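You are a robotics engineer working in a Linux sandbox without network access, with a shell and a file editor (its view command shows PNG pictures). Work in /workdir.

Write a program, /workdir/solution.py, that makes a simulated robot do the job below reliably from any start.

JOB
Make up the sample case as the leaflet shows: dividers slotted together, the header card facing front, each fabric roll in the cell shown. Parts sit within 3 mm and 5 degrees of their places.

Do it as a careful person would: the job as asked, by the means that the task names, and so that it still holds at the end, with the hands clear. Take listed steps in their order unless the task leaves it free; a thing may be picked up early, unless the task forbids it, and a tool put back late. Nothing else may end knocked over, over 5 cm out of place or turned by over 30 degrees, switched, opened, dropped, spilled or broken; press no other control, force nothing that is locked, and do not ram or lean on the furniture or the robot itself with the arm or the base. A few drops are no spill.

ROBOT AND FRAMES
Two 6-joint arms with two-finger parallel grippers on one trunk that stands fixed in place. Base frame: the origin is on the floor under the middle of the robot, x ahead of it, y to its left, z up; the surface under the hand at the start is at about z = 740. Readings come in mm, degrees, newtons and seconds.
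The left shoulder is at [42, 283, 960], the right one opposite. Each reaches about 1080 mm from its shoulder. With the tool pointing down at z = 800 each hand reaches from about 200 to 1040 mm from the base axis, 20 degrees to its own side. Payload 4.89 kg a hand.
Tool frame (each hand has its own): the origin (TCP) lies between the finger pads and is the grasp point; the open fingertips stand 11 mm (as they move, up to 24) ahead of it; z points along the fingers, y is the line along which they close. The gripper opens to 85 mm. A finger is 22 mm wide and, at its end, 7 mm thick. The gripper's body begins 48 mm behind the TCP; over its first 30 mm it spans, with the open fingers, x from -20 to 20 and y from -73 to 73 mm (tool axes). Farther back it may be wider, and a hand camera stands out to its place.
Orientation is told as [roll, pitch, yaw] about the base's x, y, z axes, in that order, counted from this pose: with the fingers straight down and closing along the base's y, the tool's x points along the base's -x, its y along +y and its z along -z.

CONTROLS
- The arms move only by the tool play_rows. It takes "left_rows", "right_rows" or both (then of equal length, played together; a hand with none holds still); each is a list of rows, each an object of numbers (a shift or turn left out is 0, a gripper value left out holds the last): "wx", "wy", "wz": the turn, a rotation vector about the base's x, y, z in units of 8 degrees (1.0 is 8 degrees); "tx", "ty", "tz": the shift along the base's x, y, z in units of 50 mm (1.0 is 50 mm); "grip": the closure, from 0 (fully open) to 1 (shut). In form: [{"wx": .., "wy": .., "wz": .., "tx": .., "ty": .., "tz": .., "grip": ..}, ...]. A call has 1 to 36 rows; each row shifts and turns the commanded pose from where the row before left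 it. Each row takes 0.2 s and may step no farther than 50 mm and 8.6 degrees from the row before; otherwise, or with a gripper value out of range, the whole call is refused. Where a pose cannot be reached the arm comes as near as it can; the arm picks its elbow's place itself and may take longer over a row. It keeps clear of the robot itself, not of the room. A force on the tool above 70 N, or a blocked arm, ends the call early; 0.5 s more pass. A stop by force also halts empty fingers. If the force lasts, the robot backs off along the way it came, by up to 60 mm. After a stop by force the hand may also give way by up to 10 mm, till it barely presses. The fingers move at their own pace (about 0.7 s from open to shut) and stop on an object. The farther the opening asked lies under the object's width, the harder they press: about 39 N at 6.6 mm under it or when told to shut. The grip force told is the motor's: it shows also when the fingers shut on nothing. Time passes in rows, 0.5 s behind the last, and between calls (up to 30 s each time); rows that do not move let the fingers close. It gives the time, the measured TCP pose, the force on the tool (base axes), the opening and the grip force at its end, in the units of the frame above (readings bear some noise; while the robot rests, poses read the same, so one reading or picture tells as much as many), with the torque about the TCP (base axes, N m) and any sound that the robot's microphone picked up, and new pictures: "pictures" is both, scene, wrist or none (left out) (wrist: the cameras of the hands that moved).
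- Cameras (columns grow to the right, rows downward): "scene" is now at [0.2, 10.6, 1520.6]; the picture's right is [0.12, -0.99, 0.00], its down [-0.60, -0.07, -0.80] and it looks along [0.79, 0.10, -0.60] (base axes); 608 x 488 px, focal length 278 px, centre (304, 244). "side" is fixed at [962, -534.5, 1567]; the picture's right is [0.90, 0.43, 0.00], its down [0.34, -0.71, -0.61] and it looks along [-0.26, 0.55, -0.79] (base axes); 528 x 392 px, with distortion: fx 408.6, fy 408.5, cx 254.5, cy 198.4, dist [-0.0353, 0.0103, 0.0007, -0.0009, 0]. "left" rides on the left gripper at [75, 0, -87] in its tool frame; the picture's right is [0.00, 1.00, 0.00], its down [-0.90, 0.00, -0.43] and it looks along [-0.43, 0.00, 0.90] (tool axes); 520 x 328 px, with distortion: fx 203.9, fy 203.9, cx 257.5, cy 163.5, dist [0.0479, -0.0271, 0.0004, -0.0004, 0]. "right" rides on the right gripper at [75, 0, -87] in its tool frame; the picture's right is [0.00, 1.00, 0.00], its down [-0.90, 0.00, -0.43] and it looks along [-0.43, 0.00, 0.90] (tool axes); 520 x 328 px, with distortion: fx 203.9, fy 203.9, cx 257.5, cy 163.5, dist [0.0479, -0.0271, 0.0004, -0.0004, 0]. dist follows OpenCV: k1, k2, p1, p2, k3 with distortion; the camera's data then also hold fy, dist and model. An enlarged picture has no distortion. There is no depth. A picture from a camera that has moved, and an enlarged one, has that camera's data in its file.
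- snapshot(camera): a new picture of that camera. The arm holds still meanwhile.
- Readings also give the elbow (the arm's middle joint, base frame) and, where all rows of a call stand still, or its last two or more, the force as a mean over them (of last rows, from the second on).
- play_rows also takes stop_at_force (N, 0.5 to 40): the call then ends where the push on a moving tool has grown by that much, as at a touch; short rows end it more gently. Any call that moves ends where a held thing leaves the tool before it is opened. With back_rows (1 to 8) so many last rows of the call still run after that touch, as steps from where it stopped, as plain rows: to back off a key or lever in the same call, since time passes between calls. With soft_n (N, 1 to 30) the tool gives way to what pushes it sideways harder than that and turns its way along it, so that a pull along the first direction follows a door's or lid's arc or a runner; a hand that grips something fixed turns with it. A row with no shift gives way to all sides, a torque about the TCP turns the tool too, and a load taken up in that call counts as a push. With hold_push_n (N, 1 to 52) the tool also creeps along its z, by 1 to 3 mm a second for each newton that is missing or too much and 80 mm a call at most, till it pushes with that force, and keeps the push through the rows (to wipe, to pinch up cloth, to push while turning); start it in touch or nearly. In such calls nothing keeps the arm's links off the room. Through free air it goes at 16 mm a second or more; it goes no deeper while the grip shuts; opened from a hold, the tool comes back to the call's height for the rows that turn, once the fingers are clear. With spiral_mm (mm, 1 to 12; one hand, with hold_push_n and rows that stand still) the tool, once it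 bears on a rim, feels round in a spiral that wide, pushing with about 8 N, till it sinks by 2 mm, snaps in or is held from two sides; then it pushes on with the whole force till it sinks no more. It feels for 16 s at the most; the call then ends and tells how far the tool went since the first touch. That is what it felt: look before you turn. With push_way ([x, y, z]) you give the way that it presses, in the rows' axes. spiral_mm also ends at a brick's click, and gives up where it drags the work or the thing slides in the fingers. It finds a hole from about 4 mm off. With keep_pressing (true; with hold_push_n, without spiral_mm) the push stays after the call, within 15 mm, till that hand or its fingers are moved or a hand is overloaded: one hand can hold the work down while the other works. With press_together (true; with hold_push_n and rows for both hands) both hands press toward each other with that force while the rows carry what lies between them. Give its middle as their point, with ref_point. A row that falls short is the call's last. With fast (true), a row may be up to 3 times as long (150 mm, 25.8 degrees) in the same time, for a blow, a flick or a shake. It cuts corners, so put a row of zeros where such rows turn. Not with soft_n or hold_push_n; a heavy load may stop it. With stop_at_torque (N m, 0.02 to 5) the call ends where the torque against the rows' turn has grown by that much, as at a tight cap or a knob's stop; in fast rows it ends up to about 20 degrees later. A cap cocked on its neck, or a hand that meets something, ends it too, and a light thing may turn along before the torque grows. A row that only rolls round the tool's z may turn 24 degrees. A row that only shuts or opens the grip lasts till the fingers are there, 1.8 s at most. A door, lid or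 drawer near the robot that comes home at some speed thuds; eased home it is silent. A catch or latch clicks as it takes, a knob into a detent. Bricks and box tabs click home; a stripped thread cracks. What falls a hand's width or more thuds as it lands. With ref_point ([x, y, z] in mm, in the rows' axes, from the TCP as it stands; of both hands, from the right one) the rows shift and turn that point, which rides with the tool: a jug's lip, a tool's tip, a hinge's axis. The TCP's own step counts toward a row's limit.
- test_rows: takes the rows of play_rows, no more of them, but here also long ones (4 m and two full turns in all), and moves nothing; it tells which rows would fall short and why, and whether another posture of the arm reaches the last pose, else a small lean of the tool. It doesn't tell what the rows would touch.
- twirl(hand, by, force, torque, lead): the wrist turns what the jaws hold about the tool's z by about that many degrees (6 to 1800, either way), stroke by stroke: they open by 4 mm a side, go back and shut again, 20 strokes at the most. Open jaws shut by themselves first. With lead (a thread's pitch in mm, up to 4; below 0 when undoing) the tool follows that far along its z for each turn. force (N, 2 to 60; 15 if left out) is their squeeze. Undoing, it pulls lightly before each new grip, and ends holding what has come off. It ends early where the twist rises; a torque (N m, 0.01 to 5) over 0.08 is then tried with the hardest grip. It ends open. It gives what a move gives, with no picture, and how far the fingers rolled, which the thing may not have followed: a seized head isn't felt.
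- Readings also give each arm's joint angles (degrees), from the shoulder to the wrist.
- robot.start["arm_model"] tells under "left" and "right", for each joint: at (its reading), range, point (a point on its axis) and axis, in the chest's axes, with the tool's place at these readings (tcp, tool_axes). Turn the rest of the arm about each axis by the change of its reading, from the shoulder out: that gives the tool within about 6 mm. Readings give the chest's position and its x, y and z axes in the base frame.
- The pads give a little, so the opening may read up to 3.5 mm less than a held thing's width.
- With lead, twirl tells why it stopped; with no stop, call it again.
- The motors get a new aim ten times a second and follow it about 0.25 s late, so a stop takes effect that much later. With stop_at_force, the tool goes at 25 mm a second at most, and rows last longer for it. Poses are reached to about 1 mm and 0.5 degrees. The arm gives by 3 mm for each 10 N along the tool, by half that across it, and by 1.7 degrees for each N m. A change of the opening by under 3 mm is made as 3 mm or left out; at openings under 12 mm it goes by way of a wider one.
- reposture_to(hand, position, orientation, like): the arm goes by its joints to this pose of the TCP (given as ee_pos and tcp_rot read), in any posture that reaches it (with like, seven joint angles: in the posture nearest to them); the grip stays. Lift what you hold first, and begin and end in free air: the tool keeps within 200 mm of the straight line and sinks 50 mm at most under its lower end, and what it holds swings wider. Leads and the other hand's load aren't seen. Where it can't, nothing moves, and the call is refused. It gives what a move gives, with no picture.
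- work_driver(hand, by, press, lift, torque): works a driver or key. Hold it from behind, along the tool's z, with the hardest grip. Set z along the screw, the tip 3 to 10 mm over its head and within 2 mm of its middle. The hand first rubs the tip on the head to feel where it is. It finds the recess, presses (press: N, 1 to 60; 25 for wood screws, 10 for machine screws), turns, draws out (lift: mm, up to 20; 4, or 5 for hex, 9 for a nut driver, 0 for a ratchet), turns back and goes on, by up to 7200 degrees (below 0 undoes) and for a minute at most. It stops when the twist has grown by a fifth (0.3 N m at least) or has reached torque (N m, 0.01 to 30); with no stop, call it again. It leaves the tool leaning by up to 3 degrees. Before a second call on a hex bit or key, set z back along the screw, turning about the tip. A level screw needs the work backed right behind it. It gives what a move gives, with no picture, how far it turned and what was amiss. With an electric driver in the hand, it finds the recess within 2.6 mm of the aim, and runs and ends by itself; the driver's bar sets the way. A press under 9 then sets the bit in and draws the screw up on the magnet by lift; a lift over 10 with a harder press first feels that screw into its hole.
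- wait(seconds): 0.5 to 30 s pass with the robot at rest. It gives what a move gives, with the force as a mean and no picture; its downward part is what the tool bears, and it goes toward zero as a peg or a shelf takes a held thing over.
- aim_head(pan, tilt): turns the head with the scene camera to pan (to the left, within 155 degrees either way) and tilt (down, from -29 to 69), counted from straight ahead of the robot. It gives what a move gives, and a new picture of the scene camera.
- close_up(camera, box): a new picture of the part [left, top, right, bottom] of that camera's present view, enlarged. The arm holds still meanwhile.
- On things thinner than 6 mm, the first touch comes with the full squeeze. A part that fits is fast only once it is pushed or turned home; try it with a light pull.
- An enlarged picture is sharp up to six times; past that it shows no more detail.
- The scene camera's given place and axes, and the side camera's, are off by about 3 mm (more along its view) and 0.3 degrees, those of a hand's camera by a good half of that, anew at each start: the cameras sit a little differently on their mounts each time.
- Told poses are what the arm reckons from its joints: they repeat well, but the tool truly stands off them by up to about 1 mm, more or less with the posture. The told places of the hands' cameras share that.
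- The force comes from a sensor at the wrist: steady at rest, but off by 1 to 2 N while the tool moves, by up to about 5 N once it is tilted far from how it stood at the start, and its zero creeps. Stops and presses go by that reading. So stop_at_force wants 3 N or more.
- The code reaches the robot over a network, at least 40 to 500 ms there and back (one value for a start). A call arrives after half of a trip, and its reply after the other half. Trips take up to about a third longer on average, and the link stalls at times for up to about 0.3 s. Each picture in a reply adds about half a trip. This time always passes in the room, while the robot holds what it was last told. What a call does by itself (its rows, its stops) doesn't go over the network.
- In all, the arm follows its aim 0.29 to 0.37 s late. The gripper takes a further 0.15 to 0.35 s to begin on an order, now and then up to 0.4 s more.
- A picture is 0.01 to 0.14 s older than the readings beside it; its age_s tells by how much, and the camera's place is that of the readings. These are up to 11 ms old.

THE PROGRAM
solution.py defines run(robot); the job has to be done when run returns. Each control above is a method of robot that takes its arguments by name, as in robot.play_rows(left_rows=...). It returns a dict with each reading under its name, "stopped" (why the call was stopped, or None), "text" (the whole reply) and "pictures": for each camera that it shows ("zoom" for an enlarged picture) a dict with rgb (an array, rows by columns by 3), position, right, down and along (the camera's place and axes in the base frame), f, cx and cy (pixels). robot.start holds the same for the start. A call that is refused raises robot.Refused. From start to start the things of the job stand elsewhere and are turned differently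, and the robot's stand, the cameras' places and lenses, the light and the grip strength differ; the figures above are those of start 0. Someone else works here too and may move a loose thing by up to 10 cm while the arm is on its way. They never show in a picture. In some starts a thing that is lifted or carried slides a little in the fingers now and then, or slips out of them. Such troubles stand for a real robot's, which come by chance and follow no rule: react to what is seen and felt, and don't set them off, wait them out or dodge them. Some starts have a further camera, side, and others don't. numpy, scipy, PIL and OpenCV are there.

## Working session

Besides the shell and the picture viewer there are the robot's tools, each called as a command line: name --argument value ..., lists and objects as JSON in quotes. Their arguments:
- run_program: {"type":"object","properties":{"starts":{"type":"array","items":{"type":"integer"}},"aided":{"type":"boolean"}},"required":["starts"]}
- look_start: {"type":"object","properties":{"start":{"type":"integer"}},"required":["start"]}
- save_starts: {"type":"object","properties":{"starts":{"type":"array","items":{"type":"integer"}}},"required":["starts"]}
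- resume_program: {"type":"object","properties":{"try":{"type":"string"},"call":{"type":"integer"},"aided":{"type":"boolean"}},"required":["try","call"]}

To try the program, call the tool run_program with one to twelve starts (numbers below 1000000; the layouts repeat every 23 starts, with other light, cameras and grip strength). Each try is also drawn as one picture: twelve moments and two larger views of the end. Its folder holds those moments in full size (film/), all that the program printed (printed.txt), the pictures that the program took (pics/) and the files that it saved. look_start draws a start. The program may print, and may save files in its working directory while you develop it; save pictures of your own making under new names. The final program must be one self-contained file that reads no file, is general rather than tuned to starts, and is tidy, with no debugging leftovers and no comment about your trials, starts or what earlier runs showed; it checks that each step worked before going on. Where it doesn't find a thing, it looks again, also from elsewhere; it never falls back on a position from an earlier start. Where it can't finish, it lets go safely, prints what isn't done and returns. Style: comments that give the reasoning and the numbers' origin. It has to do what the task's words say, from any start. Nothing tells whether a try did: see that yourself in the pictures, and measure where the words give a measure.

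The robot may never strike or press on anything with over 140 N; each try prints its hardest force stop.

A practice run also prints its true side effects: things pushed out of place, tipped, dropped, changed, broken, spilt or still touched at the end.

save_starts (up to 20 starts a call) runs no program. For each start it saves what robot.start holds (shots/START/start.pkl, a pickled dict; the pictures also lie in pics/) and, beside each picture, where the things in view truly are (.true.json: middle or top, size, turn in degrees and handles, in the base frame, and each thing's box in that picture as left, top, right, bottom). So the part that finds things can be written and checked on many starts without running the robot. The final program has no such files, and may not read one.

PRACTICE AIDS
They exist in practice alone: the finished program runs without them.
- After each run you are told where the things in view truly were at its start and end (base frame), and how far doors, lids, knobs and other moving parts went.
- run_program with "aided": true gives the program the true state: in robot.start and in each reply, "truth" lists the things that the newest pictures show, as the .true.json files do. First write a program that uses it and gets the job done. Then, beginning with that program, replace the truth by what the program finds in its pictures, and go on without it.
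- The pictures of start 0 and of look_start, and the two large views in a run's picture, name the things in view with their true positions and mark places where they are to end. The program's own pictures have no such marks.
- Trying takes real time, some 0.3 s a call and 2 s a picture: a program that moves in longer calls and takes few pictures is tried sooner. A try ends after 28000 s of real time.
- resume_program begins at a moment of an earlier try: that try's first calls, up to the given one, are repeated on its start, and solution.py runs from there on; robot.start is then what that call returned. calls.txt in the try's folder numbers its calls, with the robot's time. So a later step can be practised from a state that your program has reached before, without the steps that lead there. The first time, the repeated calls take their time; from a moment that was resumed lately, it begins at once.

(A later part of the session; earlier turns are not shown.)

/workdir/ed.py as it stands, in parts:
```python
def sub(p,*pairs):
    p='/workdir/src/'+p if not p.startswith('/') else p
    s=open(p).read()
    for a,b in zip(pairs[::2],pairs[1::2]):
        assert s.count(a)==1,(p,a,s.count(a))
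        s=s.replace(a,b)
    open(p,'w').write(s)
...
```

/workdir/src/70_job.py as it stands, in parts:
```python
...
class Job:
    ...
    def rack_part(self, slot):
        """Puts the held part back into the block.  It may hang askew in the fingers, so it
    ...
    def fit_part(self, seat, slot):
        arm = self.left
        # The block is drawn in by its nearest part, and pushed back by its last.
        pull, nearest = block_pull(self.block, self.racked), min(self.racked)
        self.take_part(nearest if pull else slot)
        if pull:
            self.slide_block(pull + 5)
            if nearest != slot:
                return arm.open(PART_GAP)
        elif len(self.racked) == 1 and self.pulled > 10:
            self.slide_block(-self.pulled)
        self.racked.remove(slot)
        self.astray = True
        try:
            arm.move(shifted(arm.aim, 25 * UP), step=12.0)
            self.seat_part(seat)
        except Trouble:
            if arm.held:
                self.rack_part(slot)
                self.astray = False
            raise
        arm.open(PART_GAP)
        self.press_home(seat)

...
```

run_program --starts '[136,137,138,139,140,141,142,143,144,145,146,147]' --aided true

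```text
start 136: the program ran to its end; ended at 447 s after 300 calls; force stops 0; side effects: none; picture: runs/054_start136/film.png
truly, at the start (base frame, mm): sample case middle [842.0, 121.0, 769.0], turned -100.0 degrees; long divider middle [711.0, 382.0, 768.0], turned -111.0 degrees; cross divider middle [786.0, 353.0, 768.0], turned -111.0 degrees; long divider middle [748.0, 368.0, 768.0], turned -111.0 degrees; cross divider middle [823.0, 339.0, 768.0], turned -111.0 degrees; header card middle [858.0, 326.0, 810.0], turned -111.0 degrees; fabric roll middle [816.0, -106.0, 775.0], turned -81.0 degrees; fabric roll middle [985.0, -86.0, 775.0], turned -104.0 degrees; fabric roll middle [695.0, -21.0, 775.0], turned -141.0 degrees; fabric roll middle [906.0, -60.0, 775.0], turned -84.0 degrees; fabric roll middle [748.0, -264.0, 775.0], turned -13.0 degrees; fabric roll middle [878.0, -160.0, 775.0], turned -87.0 degrees; fabric roll middle [687.0, -152.0, 775.0], turned -66.0 degrees; fabric roll middle [839.0, -236.0, 775.0], turned -93.0 degrees; fabric roll middle [764.0, -27.0, 775.0], turned -100.0 degrees; slotted block middle [786.0, 353.0, 750.0], turned -111.0 degrees
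truly, at the end (base frame, mm): sample case middle [843.0, 121.0, 769.0], turned -94.0 degrees; long divider middle [862.0, 120.0, 767.0], turned -94.0 degrees; cross divider middle [836.0, 96.0, 767.0], turned 176.0 degrees; long divider middle [815.0, 123.0, 767.0], turned -94.0 degrees; cross divider middle [840.0, 147.0, 767.0], turned 176.0 degrees; header card middle [920.0, 116.0, 809.0], turned -94.0 degrees; fabric roll middle [888.0, 169.0, 782.0], turned -68.0 degrees; fabric roll middle [884.0, 118.0, 782.0], turned -88.0 degrees; fabric roll middle [880.0, 68.0, 782.0], turned -137.0 degrees; fabric roll middle [841.0, 172.0, 782.0], turned -71.0 degrees; fabric roll middle [837.0, 121.0, 782.0], turned 10.0 degrees; fabric roll middle [834.0, 69.0, 782.0], turned -69.0 degrees; fabric roll middle [794.0, 175.0, 782.0], turned -53.0 degrees; fabric roll middle [790.0, 125.0, 782.0], turned -71.0 degrees; fabric roll middle [786.0, 74.0, 782.0], turned -94.0 degrees
The case is made up.
CHECK 012345678 {'long ': (0.6, 0), 'cross': (0.3, 0), 'heade': (0.7, 0), 'fabri': (1.6, 0)}

start 137: the program ran to its end; ended at 573 s after 301 calls; force stops 0; side effects: none; picture: runs/054_start137/film.png
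truly, at the start (base frame, mm): sample case middle [801.0, 43.0, 769.0], turned -12.0 degrees; long divider middle [680.0, 269.0, 768.0], turned -88.0 degrees; cross divider middle [760.0, 272.0, 768.0], turned -88.0 degrees; long divider middle [720.0, 271.0, 768.0], turned -88.0 degrees; cross divider middle [800.0, 273.0, 768.0], turned -88.0 degrees; header card middle [837.0, 275.0, 810.0], turned -88.0 degrees; fabric roll middle [845.0, -181.0, 775.0], turned -103.0 degrees; fabric roll middle [943.0, -266.0, 775.0], turned -76.0 degrees; fabric roll middle [706.0, -99.0, 775.0], turned -103.0 degrees; fabric roll middle [913.0, -112.0, 775.0], turned -85.0 degrees; fabric roll middle [733.0, -242.0, 775.0], turned -155.0 degrees; fabric roll middle [908.0, -184.0, 775.0], turned -83.0 degrees; fabric roll middle [775.0, -130.0, 775.0], turned -70.0 degrees; fabric roll middle [854.0, -256.0, 775.0], turned -92.0 degrees; fabric roll middle [842.0, -96.0, 775.0], turned -7.0 degrees; slotted block middle [760.0, 272.0, 750.0], turned -88.0 degrees
truly, at the end (base frame, mm): sample case middle [793.0, 53.0, 769.0], turned -71.0 degrees; long divider middle [810.0, 59.0, 767.0], turned -71.0 degrees; cross divider middle [797.0, 27.0, 767.0], turned -161.0 degrees; long divider middle [766.0, 43.0, 767.0], turned -71.0 degrees; cross divider middle [780.0, 75.0, 767.0], turned -161.0 degrees; header card middle [865.0, 79.0, 809.0], turned -71.0 degrees; fabric roll middle [815.0, 114.0, 782.0], turned -61.0 degrees; fabric roll middle [832.0, 65.0, 782.0], turned -27.0 degrees; fabric roll middle [848.0, 18.0, 782.0], turned -71.0 degrees; fabric roll middle [772.0, 99.0, 782.0], turned -46.0 degrees; fabric roll middle [788.0, 50.0, 782.0], turned -111.0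 degrees; fabric roll middle [804.0, 2.0, 782.0], turned -40.0 degrees; fabric roll middle [727.0, 83.0, 782.0], turned -33.0 degrees; fabric roll middle [743.0, 34.0, 782.0], turned -45.0 degrees; fabric roll middle [759.0, -13.0, 782.0], turned 29.0 degrees
The case is made up.
CHECK 012345678 {'long ': (0.7, 0), 'cross': (0.5, 0), 'heade': (1.3, 0), 'fabri': (2.2, 0)}

start 138: the program ran to its end; ended at 476 s after 295 calls; force stops 0; side effects: none; picture: runs/054_start138/film.png
truly, at the start (base frame, mm): sample case middle [789.0, -10.0, 769.0], turned -101.0 degrees; long divider middle [647.0, 182.0, 768.0], turned -57.0 degrees; cross divider middle [714.0, 226.0, 768.0], turned -57.0 degrees; long divider middle [680.0, 204.0, 768.0], turned -57.0 degrees; cross divider middle [747.0, 248.0, 768.0], turned -57.0 degrees; header card middle [778.0, 269.0, 810.0], turned -57.0 degrees; fabric roll middle [735.0, -219.0, 775.0], turned -89.0 degrees; fabric roll middle [891.0, -292.0, 775.0], turned -79.0 degrees; fabric roll middle [646.0, -127.0, 775.0], turned -95.0 degrees; fabric roll middle [831.0, -163.0, 775.0], turned -94.0 degrees; fabric roll middle [611.0, -289.0, 775.0], turned -86.0 degrees; fabric roll middle [931.0, -217.0, 775.0], turned -113.0 degrees; fabric roll middle [619.0, -230.0, 775.0], turned -87.0 degrees; fabric roll middle [683.0, -308.0, 775.0], turned 111.0 degrees; fabric roll middle [721.0, -163.0, 775.0], turned -92.0 degrees; slotted block middle [714.0, 226.0, 750.0], turned -57.0 degrees
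truly, at the end (base frame, mm): sample case middle [789.0, -10.0, 769.0], turned -101.0 degrees; long divider middle [807.0, -13.0, 767.0], turned -101.0 degrees; cross divider middle [780.0, -34.0, 767.0], turned 169.0 degrees; long divider middle [761.0, -5.0, 767.0], turned -101.0 degrees; cross divider middle [789.0, 16.0, 767.0], turned 169.0 degrees; header card middle [864.0, -24.0, 809.0], turned -101.0 degrees; fabric roll middle [839.0, 32.0, 782.0], turned -106.0 degrees; fabric roll middle [830.0, -19.0, 782.0], turned -58.0 degrees; fabric roll middle [821.0, -68.0, 782.0], turned -92.0 degrees; fabric roll middle [793.0, 40.0, 782.0], turned -83.0 degrees; fabric roll middle [783.0, -9.0, 782.0], turned -79.0 degrees; fabric roll middle [774.0, -59.0, 782.0], turned -100.0 degrees; fabric roll middle [747.0, 49.0, 782.0], turned -76.0 degrees; fabric roll middle [737.0, -1.0, 782.0], turned 130.0 degrees; fabric roll middle [728.0, -51.0, 782.0], turned -84.0 degrees
The case is made up.
TROUBLE a roll is not where it was
CHECK 012345678 {'long ': (0.6, 0), 'cross': (0.8, 0), 'heade': (1.0, 0), 'fabri': (1.3, 0)}

start 139: the program ran to its end; ended at 467 s after 309 calls; force stops 0; side effects: none; picture: runs/054_start139/film.png
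truly, at the start (base frame, mm): sample case middle [785.0, 23.0, 769.0], turned -87.0 degrees; long divider middle [791.0, 243.0, 768.0], turned -90.0 degrees; cross divider middle [871.0, 243.0, 768.0], turned -90.0 degrees; long divider middle [831.0, 243.0, 768.0], turned -90.0 degrees; cross divider middle [911.0, 243.0, 768.0], turned -90.0 degrees; header card middle [948.0, 243.0, 810.0], turned -90.0 degrees; fabric roll middle [792.0, -208.0, 775.0], turned -98.0 degrees; fabric roll middle [890.0, -324.0, 775.0], turned -81.0 degrees; fabric roll middle [641.0, -59.0, 775.0], turned -58.0 degrees; fabric roll middle [946.0, -117.0, 775.0], turned 148.0 degrees; fabric roll middle [670.0, -266.0, 775.0], turned -77.0 degrees; fabric roll middle [976.0, -184.0, 775.0], turned -99.0 degrees; fabric roll middle [668.0, -153.0, 775.0], turned -107.0 degrees; fabric roll middle [803.0, -332.0, 775.0], turned -59.0 degrees; fabric roll middle [837.0, -143.0, 775.0], turned -75.0 degrees
truly, at the end (base frame, mm): sample case middle [785.0, 24.0, 769.0], turned -87.0 degrees; long divider middle [803.0, 25.0, 767.0], turned -87.0 degrees; cross divider middle [781.0, -2.0, 767.0], turned -177.0 degrees; long divider middle [757.0, 22.0, 767.0], turned -87.0 degrees; cross divider middle [779.0, 49.0, 767.0], turned -177.0 degrees; header card middle [862.0, 28.0, 809.0], turned -87.0 degrees; fabric roll middle [824.0, 75.0, 782.0], turned -74.0 degrees; fabric roll middle [826.0, 25.0, 782.0], turned -44.0 degrees; fabric roll middle [829.0, -27.0, 782.0], turned -46.0 degrees; fabric roll middle [777.0, 74.0, 782.0], turned 175.0 degrees; fabric roll middle [779.0, 24.0, 782.0], turned -49.0 degrees; fabric roll middle [782.0, -28.0, 782.0], turned -71.0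 degrees; fabric roll middle [730.0, 71.0, 782.0], turned -87.0 degrees; fabric roll middle [732.0, 21.0, 782.0], turned -27.0 degrees; fabric roll middle [735.0, -31.0, 782.0], turned -51.0 degrees
The case is made up.
PRESSED card [1.58 2.5 ] 0.76 [-0.3 -1.   4.6] 0.0
OFF 7
CHECK 012345678 {'long ': (0.7, 0), 'cross': (0.4, 0), 'heade': (0.5, 0), 'fabri': (2.3, 0)}

start 140: the program ran to its end; ended at 489 s after 305 calls; force stops 0; side effects: none; picture: runs/054_start140/film.png
truly, at the start (base frame, mm): sample case middle [835.0, 128.0, 769.0], turned 91.0 degrees; long divider middle [762.0, 384.0, 768.0], turned -111.0 degrees; cross divider middle [836.0, 355.0, 768.0], turned -111.0 degrees; long divider middle [799.0, 369.0, 768.0], turned -111.0 degrees; cross divider middle [874.0, 340.0, 768.0], turned -111.0 degrees; header card middle [908.0, 326.0, 810.0], turned -111.0 degrees; fabric roll middle [928.0, -131.0, 775.0], turned -88.0 degrees; fabric roll middle [940.0, -195.0, 775.0], turned -76.0 degrees; fabric roll middle [791.0, -114.0, 775.0], turned -96.0 degrees; fabric roll middle [934.0, -30.0, 775.0], turned -97.0 degrees; fabric roll middle [630.0, -189.0, 775.0], turned -64.0 degrees; fabric roll middle [857.0, -118.0, 775.0], turned 61.0 degrees; fabric roll middle [706.0, -152.0, 775.0], turned -82.0 degrees; fabric roll middle [825.0, -190.0, 775.0], turned -74.0 degrees; fabric roll middle [681.0, -28.0, 775.0], turned -54.0 degrees; slotted block middle [836.0, 355.0, 750.0], turned -111.0 degrees
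truly, at the end (base frame, mm): sample case middle [828.0, 104.0, 769.0], turned -64.0 degrees; long divider middle [845.0, 112.0, 767.0], turned -64.0 degrees; cross divider middle [835.0, 79.0, 767.0], turned -154.0 degrees; long divider middle [802.0, 92.0, 767.0], turned -64.0 degrees; cross divider middle [813.0, 125.0, 767.0], turned -154.0 degrees; header card middle [897.0, 138.0, 809.0], turned -64.0 degrees; fabric roll middle [842.0, 168.0, 782.0], turned -11.0 degrees; fabric roll middle [865.0, 121.0, 782.0], turned -24.0 degrees; fabric roll middle [887.0, 76.0, 782.0], turned -52.0 degrees; fabric roll middle [801.0, 148.0, 782.0], turned -55.0 degrees; fabric roll middle [822.0, 102.0, 782.0], turned -20.0 degrees; fabric roll middle [846.0, 55.0, 782.0], turned 106.0 degrees; fabric roll middle [758.0, 127.0, 782.0], turned -38.0 degrees; fabric roll middle [781.0, 81.0, 782.0], turned -24.0 degrees; fabric roll middle [803.0, 35.0, 782.0], turned -21.0 degrees
The case is made up.
CHECK 012345678 {'long ': (0.6, 0), 'cross': (0.7, 0), 'heade': (0.6, 0), 'fabri': (1.6, 0)}

start 141: the program ran to its end; ended at 670 s after 380 calls; force stops 0; side effects: none; picture: runs/054_start141/film.png
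truly, at the start (base frame, mm): sample case middle [852.0, 106.0, 769.0], turned -90.0 degrees; long divider middle [844.0, 379.0, 768.0], turned -123.0 degrees; cross divider middle [911.0, 335.0, 768.0], turned -123.0 degrees; long divider middle [877.0, 357.0, 768.0], turned -123.0 degrees; cross divider middle [944.0, 313.0, 768.0], turned -123.0 degrees; header card middle [975.0, 293.0, 810.0], turned -123.0 degrees; fabric roll middle [811.0, -133.0, 775.0], turned -86.0 degrees; fabric roll middle [883.0, -230.0, 775.0], turned -51.0 degrees; fabric roll middle [622.0, 56.0, 775.0], turned -98.0 degrees; fabric roll middle [896.0, -58.0, 775.0], turned -99.0 degrees; fabric roll middle [648.0, -190.0, 775.0], turned -40.0 degrees; fabric roll middle [988.0, -103.0, 775.0], turned -119.0 degrees; fabric roll middle [723.0, -130.0, 775.0], turned -95.0 degrees; fabric roll middle [812.0, -236.0, 775.0], turned -94.0 degrees; fabric roll middle [821.0, -51.0, 775.0], turned -89.0 degrees
truly, at the end (base frame, mm): sample case middle [853.0, 106.0, 769.0], turned -90.0 degrees; long divider middle [872.0, 106.0, 767.0], turned -90.0 degrees; cross divider middle [848.0, 80.0, 767.0], turned 180.0 degrees; long divider middle [825.0, 106.0, 767.0], turned -90.0 degrees; cross divider middle [848.0, 131.0, 767.0], turned 180.0 degrees; header card middle [929.0, 107.0, 809.0], turned -90.0 degrees; fabric roll middle [895.0, 156.0, 782.0], turned -64.0 degrees; fabric roll middle [895.0, 105.0, 782.0], turned -26.0 degrees; fabric roll middle [894.0, 54.0, 782.0], turned -98.0 degrees; fabric roll middle [847.0, 156.0, 782.0], turned -83.0 degrees; fabric roll middle [847.0, 106.0, 782.0], turned -22.0 degrees; fabric roll middle [848.0, 55.0, 782.0], turned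 -98.0 degrees; fabric roll middle [801.0, 157.0, 782.0], turned -79.0 degrees; fabric roll middle [800.0, 105.0, 782.0], turned -64.0 degrees; fabric roll middle [800.0, 54.0, 782.0], turned -75.0 degrees
The case is made up.
card BLOCKED [-0.6000000000000227, 3.2059818479779096] [ 6.34 -0.03 49.88] [ 0.1  2.  -0.3] [-0.27  0.   -0.01
card BLOCKED [0.2999999999999545, 3.005981847977978] [ 5.74 -1.03 49.68] [0.1 3.6 3.8] [-0.28  0.01 -0.02]
card BLOCKED [-0.6000000000000227, 2.1059818479780006] [ 7.34 -0.82 48.78] [0.1 2.5 1.6] [-0.2   0.   -0.03]
RACK 33.0 0.0 0.42 [-0.8  1.   2.5]
TROUBLE the card does not go in
RACK 11.0 0.0 12.92 [-0.1  1.6  1. ]
RACK 11.0 1.0 1.02 [0.1 3.1 3.4]
TROUBLE the held card part does not show
TROUBLE a roll is not where it was
CHECK 012345678 {'long ': (0.5, 0), 'cross': (0.5, 0), 'heade': (1.5, 0), 'fabri': (1.4, 0)}

start 142: the program ran to its end; ended at 490 s after 307 calls; force stops 0; side effects: none; picture: runs/054_start142/film.png
truly, at the start (base frame, mm): sample case middle [830.0, -20.0, 769.0], turned -89.0 degrees; long divider middle [773.0, 182.0, 768.0], turned -76.0 degrees; cross divider middle [850.0, 202.0, 768.0], turned -76.0 degrees; long divider middle [811.0, 192.0, 768.0], turned -76.0 degrees; cross divider middle [889.0, 212.0, 768.0], turned -76.0 degrees; header card middle [925.0, 221.0, 810.0], turned -76.0 degrees; fabric roll middle [866.0, -278.0, 775.0], turned -91.0 degrees; fabric roll middle [920.0, -337.0, 775.0], turned -82.0 degrees; fabric roll middle [756.0, -171.0, 775.0], turned 103.0 degrees; fabric roll middle [925.0, -166.0, 775.0], turned -97.0 degrees; fabric roll middle [702.0, -255.0, 775.0], turned 165.0 degrees; fabric roll middle [927.0, -253.0, 775.0], turned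 -68.0 degrees; fabric roll middle [780.0, -320.0, 775.0], turned -114.0 degrees; fabric roll middle [856.0, -375.0, 775.0], turned -91.0 degrees; fabric roll middle [826.0, -219.0, 775.0], turned -92.0 degrees
truly, at the end (base frame, mm): sample case middle [823.0, -20.0, 769.0], turned -83.0 degrees; long divider middle [842.0, -19.0, 767.0], turned -83.0 degrees; cross divider middle [822.0, -46.0, 767.0], turned -174.0 degrees; long divider middle [795.0, -23.0, 767.0], turned -83.0 degrees; cross divider middle [815.0, 4.0, 767.0], turned -174.0 degrees; header card middle [900.0, -11.0, 809.0], turned -84.0 degrees; fabric roll middle [859.0, 35.0, 782.0], turned -54.0 degrees; fabric roll middle [865.0, -16.0, 782.0], turned -42.0 degrees; fabric roll middle [871.0, -67.0, 782.0], turned 129.0 degrees; fabric roll middle [813.0, 30.0, 782.0], turned -67.0 degrees; fabric roll middle [818.0, -21.0, 782.0], turned -163.0 degrees; fabric roll middle [823.0, -72.0, 782.0], turned -33.0 degrees; fabric roll middle [765.0, 24.0, 782.0], turned -75.0 degrees; fabric roll middle [771.0, -26.0, 782.0], turned -49.0 degrees; fabric roll middle [777.0, -76.0, 782.0], turned -61.0 degrees
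The case is made up.
CHECK 012345678 {'long ': (1.4, 0), 'cross': (0.9, 0), 'heade': (0.9, 0), 'fabri': (1.5, 0)}

start 143: the program ran to its end; ended at 571 s after 326 calls; force stops 0; side effects: none; picture: runs/054_start143/film.png
truly, at the start (base frame, mm): sample case middle [890.0, 70.0, 769.0], turned -96.0 degrees; long divider middle [697.0, 263.0, 768.0], turned -81.0 degrees; cross divider middle [776.0, 277.0, 768.0], turned -81.0 degrees; long divider middle [736.0, 270.0, 768.0], turned -81.0 degrees; cross divider middle [815.0, 283.0, 768.0], turned -81.0 degrees; header card middle [852.0, 289.0, 810.0], turned -81.0 degrees; fabric roll middle [849.0, -165.0, 775.0], turned -121.0 degrees; fabric roll middle [1019.0, -153.0, 775.0], turned -96.0 degrees; fabric roll middle [676.0, 29.0, 775.0], turned -122.0 degrees; fabric roll middle [946.0, -110.0, 775.0], turned -92.0 degrees; fabric roll middle [690.0, -257.0, 775.0], turned 137.0 degrees; fabric roll middle [917.0, -176.0, 775.0], turned -104.0 degrees; fabric roll middle [763.0, -178.0, 775.0], turned -63.0 degrees; fabric roll middle [928.0, -246.0, 775.0], turned -72.0 degrees; fabric roll middle [788.0, -91.0, 775.0], turned 61.0 degrees; slotted block middle [776.0, 277.0, 750.0], turned -81.0 degrees
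truly, at the end (base frame, mm): sample case middle [867.0, 69.0, 769.0], turned -78.0 degrees; long divider middle [885.0, 73.0, 767.0], turned -78.0 degrees; cross divider middle [867.0, 44.0, 767.0], turned -168.0 degrees; long divider middle [839.0, 64.0, 767.0], turned -78.0 degrees; cross divider middle [857.0, 93.0, 767.0], turned -168.0 degrees; header card middle [942.0, 86.0, 809.0], turned -78.0 degrees; fabric roll middle [897.0, 127.0, 782.0], turned -69.0 degrees; fabric roll middle [907.0, 78.0, 782.0], turned -61.0 degrees; fabric roll middle [917.0, 27.0, 782.0], turned -107.0 degrees; fabric roll middle [851.0, 117.0, 782.0], turned -60.0 degrees; fabric roll middle [861.0, 69.0, 782.0], turned 169.0 degrees; fabric roll middle [871.0, 18.0, 782.0], turned -68.0 degrees; fabric roll middle [804.0, 109.0, 782.0], turned -30.0 degrees; fabric roll middle [816.0, 58.0, 782.0], turned -32.0 degrees; fabric roll middle [826.0, 8.0, 782.0], turned 89.0 degrees
The case is made up.
OFF 0
DROP right [ 732.5 -163.8  901.9   -0.3  -28.    26.2] from [ 679.1 -261.1  813.9] 3.3 stopped in row 6 (right
TROUBLE the right hand lost what it held
CHECK 012345678 {'long ': (0.9, 0), 'cross': (1.1, 0), 'heade': (1.2, 0), 'fabri': (1.9, 0)}

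start 144: the program ran to its end; ended at 572 s after 322 calls; force stops 0; side effects: none; picture: runs/054_start144/film.png
truly, at the start (base frame, mm): sample case middle [818.0, -58.0, 769.0], turned 85.0 degrees; long divider middle [744.0, 189.0, 768.0], turned -114.0 degrees; cross divider middle [816.0, 156.0, 768.0], turned -114.0 degrees; long divider middle [780.0, 172.0, 768.0], turned -114.0 degrees; cross divider middle [853.0, 139.0, 768.0], turned -114.0 degrees; header card middle [887.0, 124.0, 810.0], turned -114.0 degrees; fabric roll middle [839.0, -283.0, 775.0], turned -87.0 degrees; fabric roll middle [1022.0, -294.0, 775.0], turned -35.0 degrees; fabric roll middle [756.0, -199.0, 775.0], turned -71.0 degrees; fabric roll middle [921.0, -198.0, 775.0], turned -83.0 degrees; fabric roll middle [746.0, -340.0, 775.0], turned -140.0 degrees; fabric roll middle [938.0, -311.0, 775.0], turned 13.0 degrees; fabric roll middle [672.0, -196.0, 775.0], turned -61.0 degrees; fabric roll middle [839.0, -353.0, 775.0], turned -72.0 degrees; fabric roll middle [823.0, -207.0, 775.0], turned -107.0 degrees; slotted block middle [816.0, 156.0, 750.0], turned -114.0 degrees
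truly, at the end (base frame, mm): sample case middle [745.0, -58.0, 769.0], turned -64.0 degrees; long divider middle [761.0, -50.0, 767.0], turned -64.0 degrees; cross divider middle [751.0, -83.0, 767.0], turned -153.0 degrees; long divider middle [719.0, -71.0, 767.0], turned -63.0 degrees; cross divider middle [729.0, -37.0, 767.0], turned -153.0 degrees; header card middle [813.0, -23.0, 809.0], turned -64.0 degrees; fabric roll middle [759.0, 6.0, 782.0], turned -31.0 degrees; fabric roll middle [782.0, -40.0, 782.0], turned 24.0 degrees; fabric roll middle [805.0, -85.0, 782.0], turned -22.0 degrees; fabric roll middle [717.0, -15.0, 782.0], turned -31.0 degrees; fabric roll middle [740.0, -61.0, 782.0], turned -81.0 degrees; fabric roll middle [762.0, -106.0, 782.0], turned 73.0 degrees; fabric roll middle [675.0, -36.0, 782.0], turned -14.0 degrees; fabric roll middle [698.0, -83.0, 782.0], turned 79.0 degrees; fabric roll middle [721.0, -127.0, 782.0], turned -56.0 degrees
The case is made up.
OFF 7
CHECK 012345678 {'long ': (0.6, 0), 'cross': (0.7, 0), 'heade': (1.8, 0), 'fabri': (2.2, 0)}

start 145: the program ran to its end; ended at 513 s after 311 calls; force stops 0; side effects: none; picture: runs/054_start145/film.png
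truly, at the start (base frame, mm): sample case middle [853.0, -20.0, 769.0], turned -90.0 degrees; long divider middle [827.0, 200.0, 768.0], turned -92.0 degrees; cross divider middle [907.0, 197.0, 768.0], turned -92.0 degrees; long divider middle [867.0, 198.0, 768.0], turned -92.0 degrees; cross divider middle [947.0, 196.0, 768.0], turned -92.0 degrees; header card middle [984.0, 195.0, 810.0], turned -92.0 degrees; fabric roll middle [856.0, -271.0, 775.0], turned -111.0 degrees; fabric roll middle [984.0, -352.0, 775.0], turned -11.0 degrees; fabric roll middle [704.0, -183.0, 775.0], turned -88.0 degrees; fabric roll middle [930.0, -172.0, 775.0], turned -90.0 degrees; fabric roll middle [733.0, -370.0, 775.0], turned -111.0 degrees; fabric roll middle [987.0, -253.0, 775.0], turned 9.0 degrees; fabric roll middle [677.0, -250.0, 775.0], turned -83.0 degrees; fabric roll middle [867.0, -377.0, 775.0], turned -118.0 degrees; fabric roll middle [766.0, -211.0, 775.0], turned -90.0 degrees; slotted block middle [907.0, 197.0, 750.0], turned -92.0 degrees
truly, at the end (base frame, mm): sample case middle [833.0, -14.0, 769.0], turned -84.0 degrees; long divider middle [851.0, -12.0, 767.0], turned -84.0 degrees; cross divider middle [830.0, -39.0, 767.0], turned -174.0 degrees; long divider middle [805.0, -17.0, 767.0], turned -84.0 degrees; cross divider middle [826.0, 12.0, 767.0], turned -174.0 degrees; header card middle [909.0, -6.0, 809.0], turned -84.0 degrees; fabric roll middle [869.0, 42.0, 782.0], turned -76.0 degrees; fabric roll middle [875.0, -10.0, 782.0], turned 31.0 degrees; fabric roll middle [879.0, -61.0, 782.0], turned -62.0 degrees; fabric roll middle [822.0, 37.0, 782.0], turned -60.0 degrees; fabric roll middle [827.0, -14.0, 782.0], turned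 -70.0 degrees; fabric roll middle [833.0, -66.0, 782.0], turned 44.0 degrees; fabric roll middle [776.0, 31.0, 782.0], turned -53.0 degrees; fabric roll middle [780.0, -20.0, 782.0], turned -76.0 degrees; fabric roll middle [785.0, -70.0, 782.0], turned -61.0 degrees
The case is made up.
CHECK 012345678 {'long ': (0.4, 0), 'cross': (1.3, 0), 'heade': (0.8, 0), 'fabri': (1.6, 0)}

start 146: the program ran to its end; ended at 488 s after 315 calls; force stops 0; side effects: none; picture: runs/054_start146/film.png
truly, at the start (base frame, mm): sample case middle [888.0, -57.0, 769.0], turned -92.0 degrees; long divider middle [669.0, 155.0, 768.0], turned -94.0 degrees; cross divider middle [748.0, 150.0, 768.0], turned -94.0 degrees; long divider middle [708.0, 153.0, 768.0], turned -94.0 degrees; cross divider middle [788.0, 147.0, 768.0], turned -94.0 degrees; header card middle [825.0, 144.0, 810.0], turned -94.0 degrees; fabric roll middle [862.0, -279.0, 775.0], turned 156.0 degrees; fabric roll middle [1041.0, -343.0, 775.0], turned -92.0 degrees; fabric roll middle [705.0, -190.0, 775.0], turned -95.0 degrees; fabric roll middle [913.0, -213.0, 775.0], turned -87.0 degrees; fabric roll middle [716.0, -360.0, 775.0], turned -118.0 degrees; fabric roll middle [976.0, -186.0, 775.0], turned -71.0 degrees; fabric roll middle [715.0, -250.0, 775.0], turned -100.0 degrees; fabric roll middle [832.0, -367.0, 775.0], turned -61.0 degrees; fabric roll middle [817.0, -205.0, 775.0], turned -94.0 degrees; slotted block middle [748.0, 150.0, 750.0], turned -94.0 degrees
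truly, at the end (base frame, mm): sample case middle [811.0, -49.0, 769.0], turned -86.0 degrees; long divider middle [829.0, -47.0, 767.0], turned -86.0 degrees; cross divider middle [808.0, -74.0, 767.0], turned -176.0 degrees; long divider middle [783.0, -51.0, 767.0], turned -86.0 degrees; cross divider middle [804.0, -24.0, 767.0], turned -176.0 degrees; header card middle [887.0, -42.0, 809.0], turned -86.0 degrees; fabric roll middle [848.0, 6.0, 782.0], turned -169.0 degrees; fabric roll middle [852.0, -46.0, 782.0], turned -53.0 degrees; fabric roll middle [855.0, -97.0, 782.0], turned -30.0 degrees; fabric roll middle [802.0, 1.0, 782.0], turned -56.0 degrees; fabric roll middle [806.0, -49.0, 782.0], turned -79.0 degrees; fabric roll middle [809.0, -100.0, 782.0], turned -41.0 degrees; fabric roll middle [755.0, -2.0, 782.0], turned -82.0 degrees; fabric roll middle [758.0, -53.0, 782.0], turned -20.0 degrees; fabric roll middle [762.0, -103.0, 782.0], turned -66.0 degrees
The case is made up.
TROUBLE a roll is not where it was
CHECK 012345678 {'long ': (0.8, 0), 'cross': (0.8, 0), 'heade': (1.9, 0), 'fabri': (1.8, 0)}

start 147: the program ran to its end; ended at 507 s after 313 calls; force stops 0; side effects: none; picture: runs/054_start147/film.png
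truly, at the start (base frame, mm): sample case middle [832.0, 8.0, 769.0], turned -103.0 degrees; long divider middle [754.0, 269.0, 768.0], turned -121.0 degrees; cross divider middle [822.0, 227.0, 768.0], turned -121.0 degrees; long divider middle [788.0, 248.0, 768.0], turned -121.0 degrees; cross divider middle [857.0, 207.0, 768.0], turned -121.0 degrees; header card middle [888.0, 187.0, 810.0], turned -121.0 degrees; fabric roll middle [865.0, -239.0, 775.0], turned -81.0 degrees; fabric roll middle [937.0, -320.0, 775.0], turned -94.0 degrees; fabric roll middle [747.0, -152.0, 775.0], turned -90.0 degrees; fabric roll middle [914.0, -164.0, 775.0], turned -87.0 degrees; fabric roll middle [663.0, -238.0, 775.0], turned -105.0 degrees; fabric roll middle [931.0, -235.0, 775.0], turned -81.0 degrees; fabric roll middle [688.0, -110.0, 775.0], turned 10.0 degrees; fabric roll middle [751.0, -305.0, 775.0], turned -141.0 degrees; fabric roll middle [842.0, -144.0, 775.0], turned -82.0 degrees; slotted block middle [822.0, 227.0, 750.0], turned -121.0 degrees
truly, at the end (base frame, mm): sample case middle [744.0, 15.0, 769.0], turned -105.0 degrees; long divider middle [762.0, 10.0, 767.0], turned -105.0 degrees; cross divider middle [733.0, -8.0, 767.0], turned 164.0 degrees; long divider middle [717.0, 22.0, 767.0], turned -105.0 degrees; cross divider middle [746.0, 40.0, 767.0], turned 165.0 degrees; header card middle [818.0, -5.0, 809.0], turned -105.0 degrees; fabric roll middle [797.0, 53.0, 782.0], turned -80.0 degrees; fabric roll middle [783.0, 4.0, 782.0], turned -76.0 degrees; fabric roll middle [770.0, -45.0, 782.0], turned -87.0 degrees; fabric roll middle [753.0, 65.0, 782.0], turned -80.0 degrees; fabric roll middle [739.0, 16.0, 782.0],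 turned -96.0 degrees; fabric roll middle [724.0, -33.0, 782.0], turned -68.0 degrees; fabric roll middle [708.0, 79.0, 782.0], turned 9.0 degrees; fabric roll middle [692.0, 30.0, 782.0], turned -126.0 degrees; fabric roll middle [680.0, -21.0, 782.0], turned -77.0 degrees
The case is made up.
TROUBLE the case has been moved
DROP right [ 847.6 -212.8  965.4    0.   -27.9   13.7] from [ 854.8 -240.6  813.7] 2.9 stopped in row 5 (right
TROUBLE the right hand lost what it held
CHECK 012345678 {'long ': (0.6, 0), 'cross': (1.0, 0), 'heade': (0.6, 0), 'fabri': (2.3, 0)}
```

```bash
cd /workdir; awk '/rack|block|held card|card|RACK|TROUBLE|seated/' runs/054_start141/log.txt | cut -c1-200 | sed -n 6,50p; cat src/35_block.py | sed -n 55,93p
```

```text
block [819.28 395.8  -33.29] [ 1.08 -0.15 -0.22] 0.75 0.96
held card [ 4.1  -0.86  0.  ] 0.14
card at end [-0.04  0.05 -0.3   0.4  -0.2   0.16] [ 0.2  1.6 -0.6] [-0.22  0.01 -0.04]
card BLOCKED [-0.6000000000000227, 3.2059818479779096] [ 6.34 -0.03 49.88] [ 0.1  2.  -0.3] [-0.27  0.   -0.01]
card at end [ 0.25  1.   -0.2  -0.3  -0.4  -0.04] [ 0.   2.1 -0.5] [-0.27 -0.01 -0.02]
card BLOCKED [0.2999999999999545, 3.005981847977978] [ 5.74 -1.03 49.68] [0.1 3.6 3.8] [-0.28  0.01 -0.02]
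card at end [ 0.13 -0.45 -1.   -0.1  -0.5  -0.04] [ 0.5  1.7 -0.1] [-0.19  0.05 -0.04]
card BLOCKED [-0.6000000000000227, 2.1059818479780006] [ 7.34 -0.82 48.78] [0.1 2.5 1.6] [-0.2   0.   -0.03]
block [819.42 395.73 -33.22] [ 0.14 -0.07  0.07] 0.99 1.0
RACK 33.0 0.0 0.42 [-0.8  1.   2.5]
TROUBLE the card does not go in
block [820.5  397.52 -33.37] 0.74 0.75
block [819.2  395.87 -33.26] [-1.29 -1.65  0.12] 0.78 0.7
block [819.34 395.84 -33.29] [ 0.14 -0.03 -0.04] 0.98 1.0
RACK 11.0 0.0 12.92 [-0.1  1.6  1. ]
RACK 11.0 1.0 1.02 [0.1 3.1 3.4]
TROUBLE the held card part does not show
block [820.89 395.58 -33.24] 0.78 0.79
block [819.34 395.93 -33.25] [-1.55  0.35 -0.01] 0.81 0.69
held card [-13.7  -1.2   0. ] -0.19
card at end [-0.08 -1.   -0.43  0.    0.2  -0.25] [0.  0.6 0.5] [-0.43  0.06 -0.02]
card upright [-0.34 -0.59 -0.68  0.1   0.3  -0.15] [0.7 0.5 0.7] [-0.37  0.04 -0.05]
card inserted [ 0.9   0.14 -0.38] [ 0.1   0.   -0.25] [-0.1  1.8  4.3] [-0.4255788289897282, -0.6802560085855021]
seated card [-0.51  0.19] 1.0 41 [0.15 0.24]
block [818.78 395.31 -33.3 ] [-0.57 -0.62 -0.05] 0.87 1.0
seated cross [0.01 0.67] 0.98 60 [0.15 0.22]
block [819.21 395.19 -33.27] [ 0.43 -0.11  0.02] 0.86 1.0
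seated cross [-0.35  0.94] 1.0 60 [0.15 0.22]
TROUBLE a roll is not where it was

def block_boxes(pose, slots):
    return ([Box.at(pose, (-BLOCK_X, -BLOCK_Y, TABLE), (BLOCK_X, BLOCK_Y, BLOCK_TOP))]
            + [racked_box(pose, slot) for slot in slots])


def find_block(view, slots, middle, half, yaws):
    """The best fit of the block near `middle`.  The rows of parts also match one slot
    along, or slid lengthwise.  Their tops settle that: from end to end they are far
    brighter than the mat, and those of the long dividers are brown and the others
    white, unless the light drives them all into white."""
    edges, fits = block_edges(slots), []
    tops = np.array([racked_top(slot) + np.outer(np.linspace(-1, 1, 30), (0, SIZE[kind][0] / 2 - 3, 0))
                     for slot, (kind, _) in enumerate(RACKED)])
    brown, filled = np.array([[kind == 'long', slot in slots] for slot, (kind, _) in enumerate(RACKED)]).T[..., None]
    for pose in search(view, edges, np.array(middle[:2]), half, yaws, step=1.5, count=6):
        hidden = np.any([racked_box(pose, slot).hides(view.eye, edges.at(pose).points + 2 * UP, 0.0)
                         for slot in slots] + [np.zeros(len(edges), bool)], 0)
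        fit = Fit(view, edges[~hidden].at, pose, (10.0, 10.0, 5.0), (3.0, 2.0))
        points = placed(fit.value, tops)
        rgb, seen = view.colours(points), view.shows(points) & filled
        right = ((woodiness(rgb) == brown) | (rgb[..., 0] > 245)) & (view.balanced(rgb)[..., 0] > 1.5 * GREY)
        fit.agree = 1 - (seen & ~right).sum() / (seen.sum() + 30)
        fits.append(fit)
    return max(fits, key=lambda fit: fit.good.sum() * fit.agree ** 2)


def part_shows(view, block, slot):
    """Whether a flat part stands in this slot: its ends overhang the block, and
    so show bright against the mat.  The card may lean by 12 mm either way."""
    kind, x = RACKED[slot]
    half, play = SIZE[kind][0] / 2, 12.0 if kind == 'card' else 2.0
    across, along = np.meshgrid(np.arange(-play, play + 0.1, 0.5), np.arange(3.0 - half, half - 2), indexing='ij')
    points = placed(block, np.dstack([x + across, along, 0 * along + racked_top(slot)[2]]))
    behind = view.silhouette([Box.at(block, (-BLOCK_X - 9, -BLOCK_Y - 3, TABLE), (BLOCK_X + 9, BLOCK_Y + 3, BLOCK_TOP))])
    seen = view.shows(points) & (view.pixels(view.project(points), behind.astype(np.float32)) == 0)
    beside = [view.colours(points + side * 4.0 * way(block[2]))[..., 0] for side in (1, -1)]
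    brighter = view.colours(points)[..., 0] > 1.3 * np.minimum(*beside)
    return ((brighter & seen).sum(1) / np.maximum(seen.sum(1), 6)).max() > 0.7
```

```bash
cd /workdir; cat > /tmp/e.py <<'E'
from ed import *
sub('70_job.py','''                self.rack_part(slot)
                self.astray = False
''','''                self.rack_part(slot)
''')
E
PYTHONPATH=. python3 /tmp/e.py; sed -n 143,176p src/20_view.py; cat src/30_case.py; sed -n 1,54p src/35_block.py
```

```text
    def line(cls, a, b, inward, step=4.0):
        a, b = np.array(a, float), np.array(b, float)
        n = max(1, int(round(np.linalg.norm(b - a) / step)))
        points = a + (np.arange(n)[:, None] + 0.5) / n * (b - a)
        return cls(points, np.tile(unit(b - a), (n, 1)), np.tile(np.array(inward, float), (n, 1)))

    def __add__(self, other):
        return Edges(*[np.vstack(pair) for pair in zip(self.arrays(), other.arrays())])

    def __getitem__(self, which):
        return Edges(*[a[which] for a in self.arrays()])

    def __len__(self):
        return len(self.points)

    def arrays(self):
        return self.points, self.along, self.inward

    def moved(self, origin, axes):
        return Edges(self.points @ axes.T + origin, self.along @ axes.T, self.inward @ axes.T)

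    def at(self, pose):
        return self.moved(origin_of(pose), turn('z', pose[2]))


def search(view, edges, middle, half, yaws, step=2.0, count=4):
    """The likeliest poses, within `half` of `middle`, of a thing on the table
    whose upper faces have these level edges."""
    size = np.linalg.norm(edges.points[:, :2], axis=1).max()
    plan = Plan(middle, half + size, step)
    levels = np.unique(edges.points[:, 2])
    slopes = [plan.slopes(view, z) for z in levels]
    scores = []
    for yaw in yaws:

# ---------------------------------------------------------------- the case

def case_edges():
    """The edges of the rim's and the lip's upper faces."""
    line, e = Edges.line, Edges()
    front, half = -CASE_X, MOUTH / 2
    e += line((front, 3 - CASE_Y, RIM), (front, CASE_Y - 3, RIM), (1, 0, 0))
    e += line((SLOT_FRONT, 3 - SLOT_Y, RIM), (SLOT_FRONT, SLOT_Y - 3, RIM), (-1, 0, 0))
    e += line((CASE_X, 3 - CASE_Y, LIP), (CASE_X, CASE_Y - 3, LIP), (-1, 0, 0))
    for side in (1, -1):
        e += line((front + 3, side * CASE_Y, RIM), (SLOT_FRONT - 3, side * CASE_Y, RIM), (0, -side, 0))
        stops = (INNER_BACK + half,) + LONG_X + (INNER_FRONT - half,)
        for a, b in zip(stops, stops[1:]):
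            e += line((a - half - 2, side * INNER_Y, RIM), (b + half + 2, side * INNER_Y, RIM), (0, side, 0))
        wall = INNER_BACK if side > 0 else INNER_FRONT
        stops = (INNER_Y + half,) + CROSS_Y + (-INNER_Y - half,)
        for a, b in zip(stops, stops[1:]):
            e += line((wall, a - half - 2, RIM), (wall, b + half + 2, RIM), (side, 0, 0))
        for k, flank in itertools.product((0, 1), (1, -1)):
            x, y = LONG_X[k] + flank * half, CROSS_Y[k] + flank * half
            e += line((x, side * (INNER_Y + 1), RIM), (x, side * (INNER_Y + 4), RIM), (flank, 0, 0), 1.5)
            e += line((wall + side, y, RIM), (wall + 4 * side, y, RIM), (0, flank, 0), 1.5)
    return e


CASE_EDGES = case_edges()
ALL_ROUND = np.arange(-180.0, 180.0, 3.0)


def woodiness(rgb):
    """Whether a colour is a brown: clearly more red than green than blue."""
    r, g, b = np.moveaxis(np.log(rgb + 10), -1, 0)
    return (r - b > 0.3) & (r - g > 0.1) & (g > b)


def case_boxes(pose):
    return [Box.at(pose, (-CASE_X, -CASE_Y, TABLE), (CASE_X, CASE_Y, RIM)),
            Box.at(pose, (SLOT_BACK, -CASE_Y, TABLE), (CASE_X, CASE_Y, LIP))]


def case_walls(pose):
    """Like case_boxes, but hollow."""
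    spans = [((-CASE_X, -CASE_Y), (INNER_FRONT, CASE_Y)), ((INNER_BACK, -CASE_Y), (CASE_X, CASE_Y)),
             ((-CASE_X, -CASE_Y), (CASE_X, -INNER_Y)), ((-CASE_X, INNER_Y), (CASE_X, CASE_Y))]
    return ([Box.at(pose, (*low, TABLE), (*high, RIM)) for low, high in spans] + case_boxes(pose)[1:]
            + [Box.at(pose, (-CASE_X, -CASE_Y, TABLE), (CASE_X, CASE_Y, FLOOR))])


def fit_case(view, guess, reaches=(4.0, 2.5, 1.5, 1.2), more=Edges(), height=2.0):
    """`more` are the edges of what is already in it, and `height` is how far the
    camera may be mistaken about its own height."""
    fit = Fit(view, (CASE_EDGES + more).at, np.append(guess[:3], 0.0), (20.0, 20.0, 10.0, height), reaches)
    rim = CASE_EDGES.at(fit.value)[fit.seen[:len(CASE_EDGES)]]
    fit.wood = woodiness(view.colours(rim.points + 2 * rim.inward)).mean() if len(rim) else 0.0
    return fit


def find_case(view, middle, half, yaws=ALL_ROUND):
    """The best fit of the case near `middle`.  Its rim is nearly square, so the
    likeliest place is fitted in every quarter turn that `yaws` allows; the lip
    then tells them apart, as only one outline covers all the wood and no mat."""
    fits = [fit_case(view, pose) for pose in search(view, CASE_EDGES, np.array(middle[:2]), half, yaws)]
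    best = max(fits, key=lambda fit: fit.good.sum() * fit.wood)
    rim_middle, fits = placed(best.value, (CELL_X[1], 0, 0)), [best]
    for yaw in best.value[2] + np.array([90.0, 180.0, -90.0]):
        if np.abs(wrap(yaw - yaws)).min() < 5:
            fits.append(fit_case(view, np.append((rim_middle - CELL_X[1] * way(yaw))[:2], wrap(yaw))))
    wood = np.where(woodiness(view.rgb), 1.0, -1.0)
    cover = np.array([wood[view.silhouette(case_boxes(fit.value))].sum() for fit in fits])
    # Two per cent of the outline weigh as much as a tenth of the edges.
    pixels = (2 * CASE_X / view.mm_per_pixel(rim_middle + RIM * UP)) ** 2
    return fits[int(np.argmax(5 * cover / pixels + [fit.support for fit in fits]))]


# ---------------------------------------------------------------- the block

def top_edges(kind, x, z):
    """Both long edges of a flat part's top, which lies along y."""
    end = SIZE[kind][0] / 2 - 4
    # A long divider's top is cut by the slots for the cross dividers.
    runs = [(-end, -30), (-21, 21), (30, end)] if kind == 'long' else [(-end, end)]
    return sum((Edges.line((x + side * THICK / 2, a, z), (x + side * THICK / 2, b, z), (-side, 0, 0))
                for a, b in runs for side in (1, -1)), Edges())


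def held_part(view, kind, top, yaw):
    """Where a flat part really is whose top's middle should be at `top`, seen
    edge on from beyond the fingers: that middle, and the part's yaw."""
    half, out = SIZE[kind][0] / 2, -way(yaw)
    # Its near end is where the bright strip of its top stops.
    along = half + np.arange(-14.0, 14.0, 0.1)
    strip = top + along[:, None, None] * out + np.outer((-0.7, 0.0, 0.7), np.cross(UP, out))
    drop = -ndimage.gaussian_filter1d(view.colours(strip)[..., 0].mean(1), 4.0, order=1, mode='nearest')
    end, eye = along[np.argmax(drop)], (view.eye - top) @ out
    # If the camera stands beyond that end, the strip runs on down to the part's foot.
    end -= max(eye - end, 0.0) * SIZE[kind][1] / (view.eye[2] - top[2])
    top = top + (end - half) * out
    edges = top_edges(kind, 0.0, 0.0)
    edges = edges[edges.points[:, 1] > 24]
    fit = Fit(view, lambda v: edges.moved(top + v[0] * way(yaw + 90), turn('z', yaw + 90 + v[1])),
              (0.0, 0.0), (1.5, 0.3), (2.0, 1.0))
    if drop.max() < 1.5 or fit.support < 0.5:
        raise Trouble(f'the held {kind} part does not show')
    return top + fit.value[0] * way(yaw + 90), yaw + fit.value[1]


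def racked_top(slot):
    """Where the middle of a part's top lies in the block's frame."""
    kind, x = RACKED[slot]
    return np.array([x + (CARD_LEAN if kind == 'card' else 0.0), 0.0, SLOT_FLOOR + SIZE[kind][1]])


def block_edges(slots):
    """The tops of the parts that are still in the block, and the block's own."""
    e = sum((top_edges(RACKED[slot][0], *racked_top(slot)[[0, 2]]) for slot in slots), Edges())
    for side in (1, -1):
        e += Edges.line((side * BLOCK_X, 3 - BLOCK_Y, BLOCK_TOP), (side * BLOCK_X, BLOCK_Y - 3, BLOCK_TOP),
                        (-side, 0, 0))
        e += Edges.line((3 - BLOCK_X, side * BLOCK_Y, BLOCK_TOP), (BLOCK_X - 3, side * BLOCK_Y, BLOCK_TOP),
                        (0, -side, 0))
    return e


def racked_box(pose, slot):
    top, half = racked_top(slot), SIZE[RACKED[slot][0]][0] / 2
    return Box.at(pose, (top[0] - THICK / 2, -half, SLOT_FLOOR), (RACKED[slot][1] + THICK / 2, half, top[2]))
```

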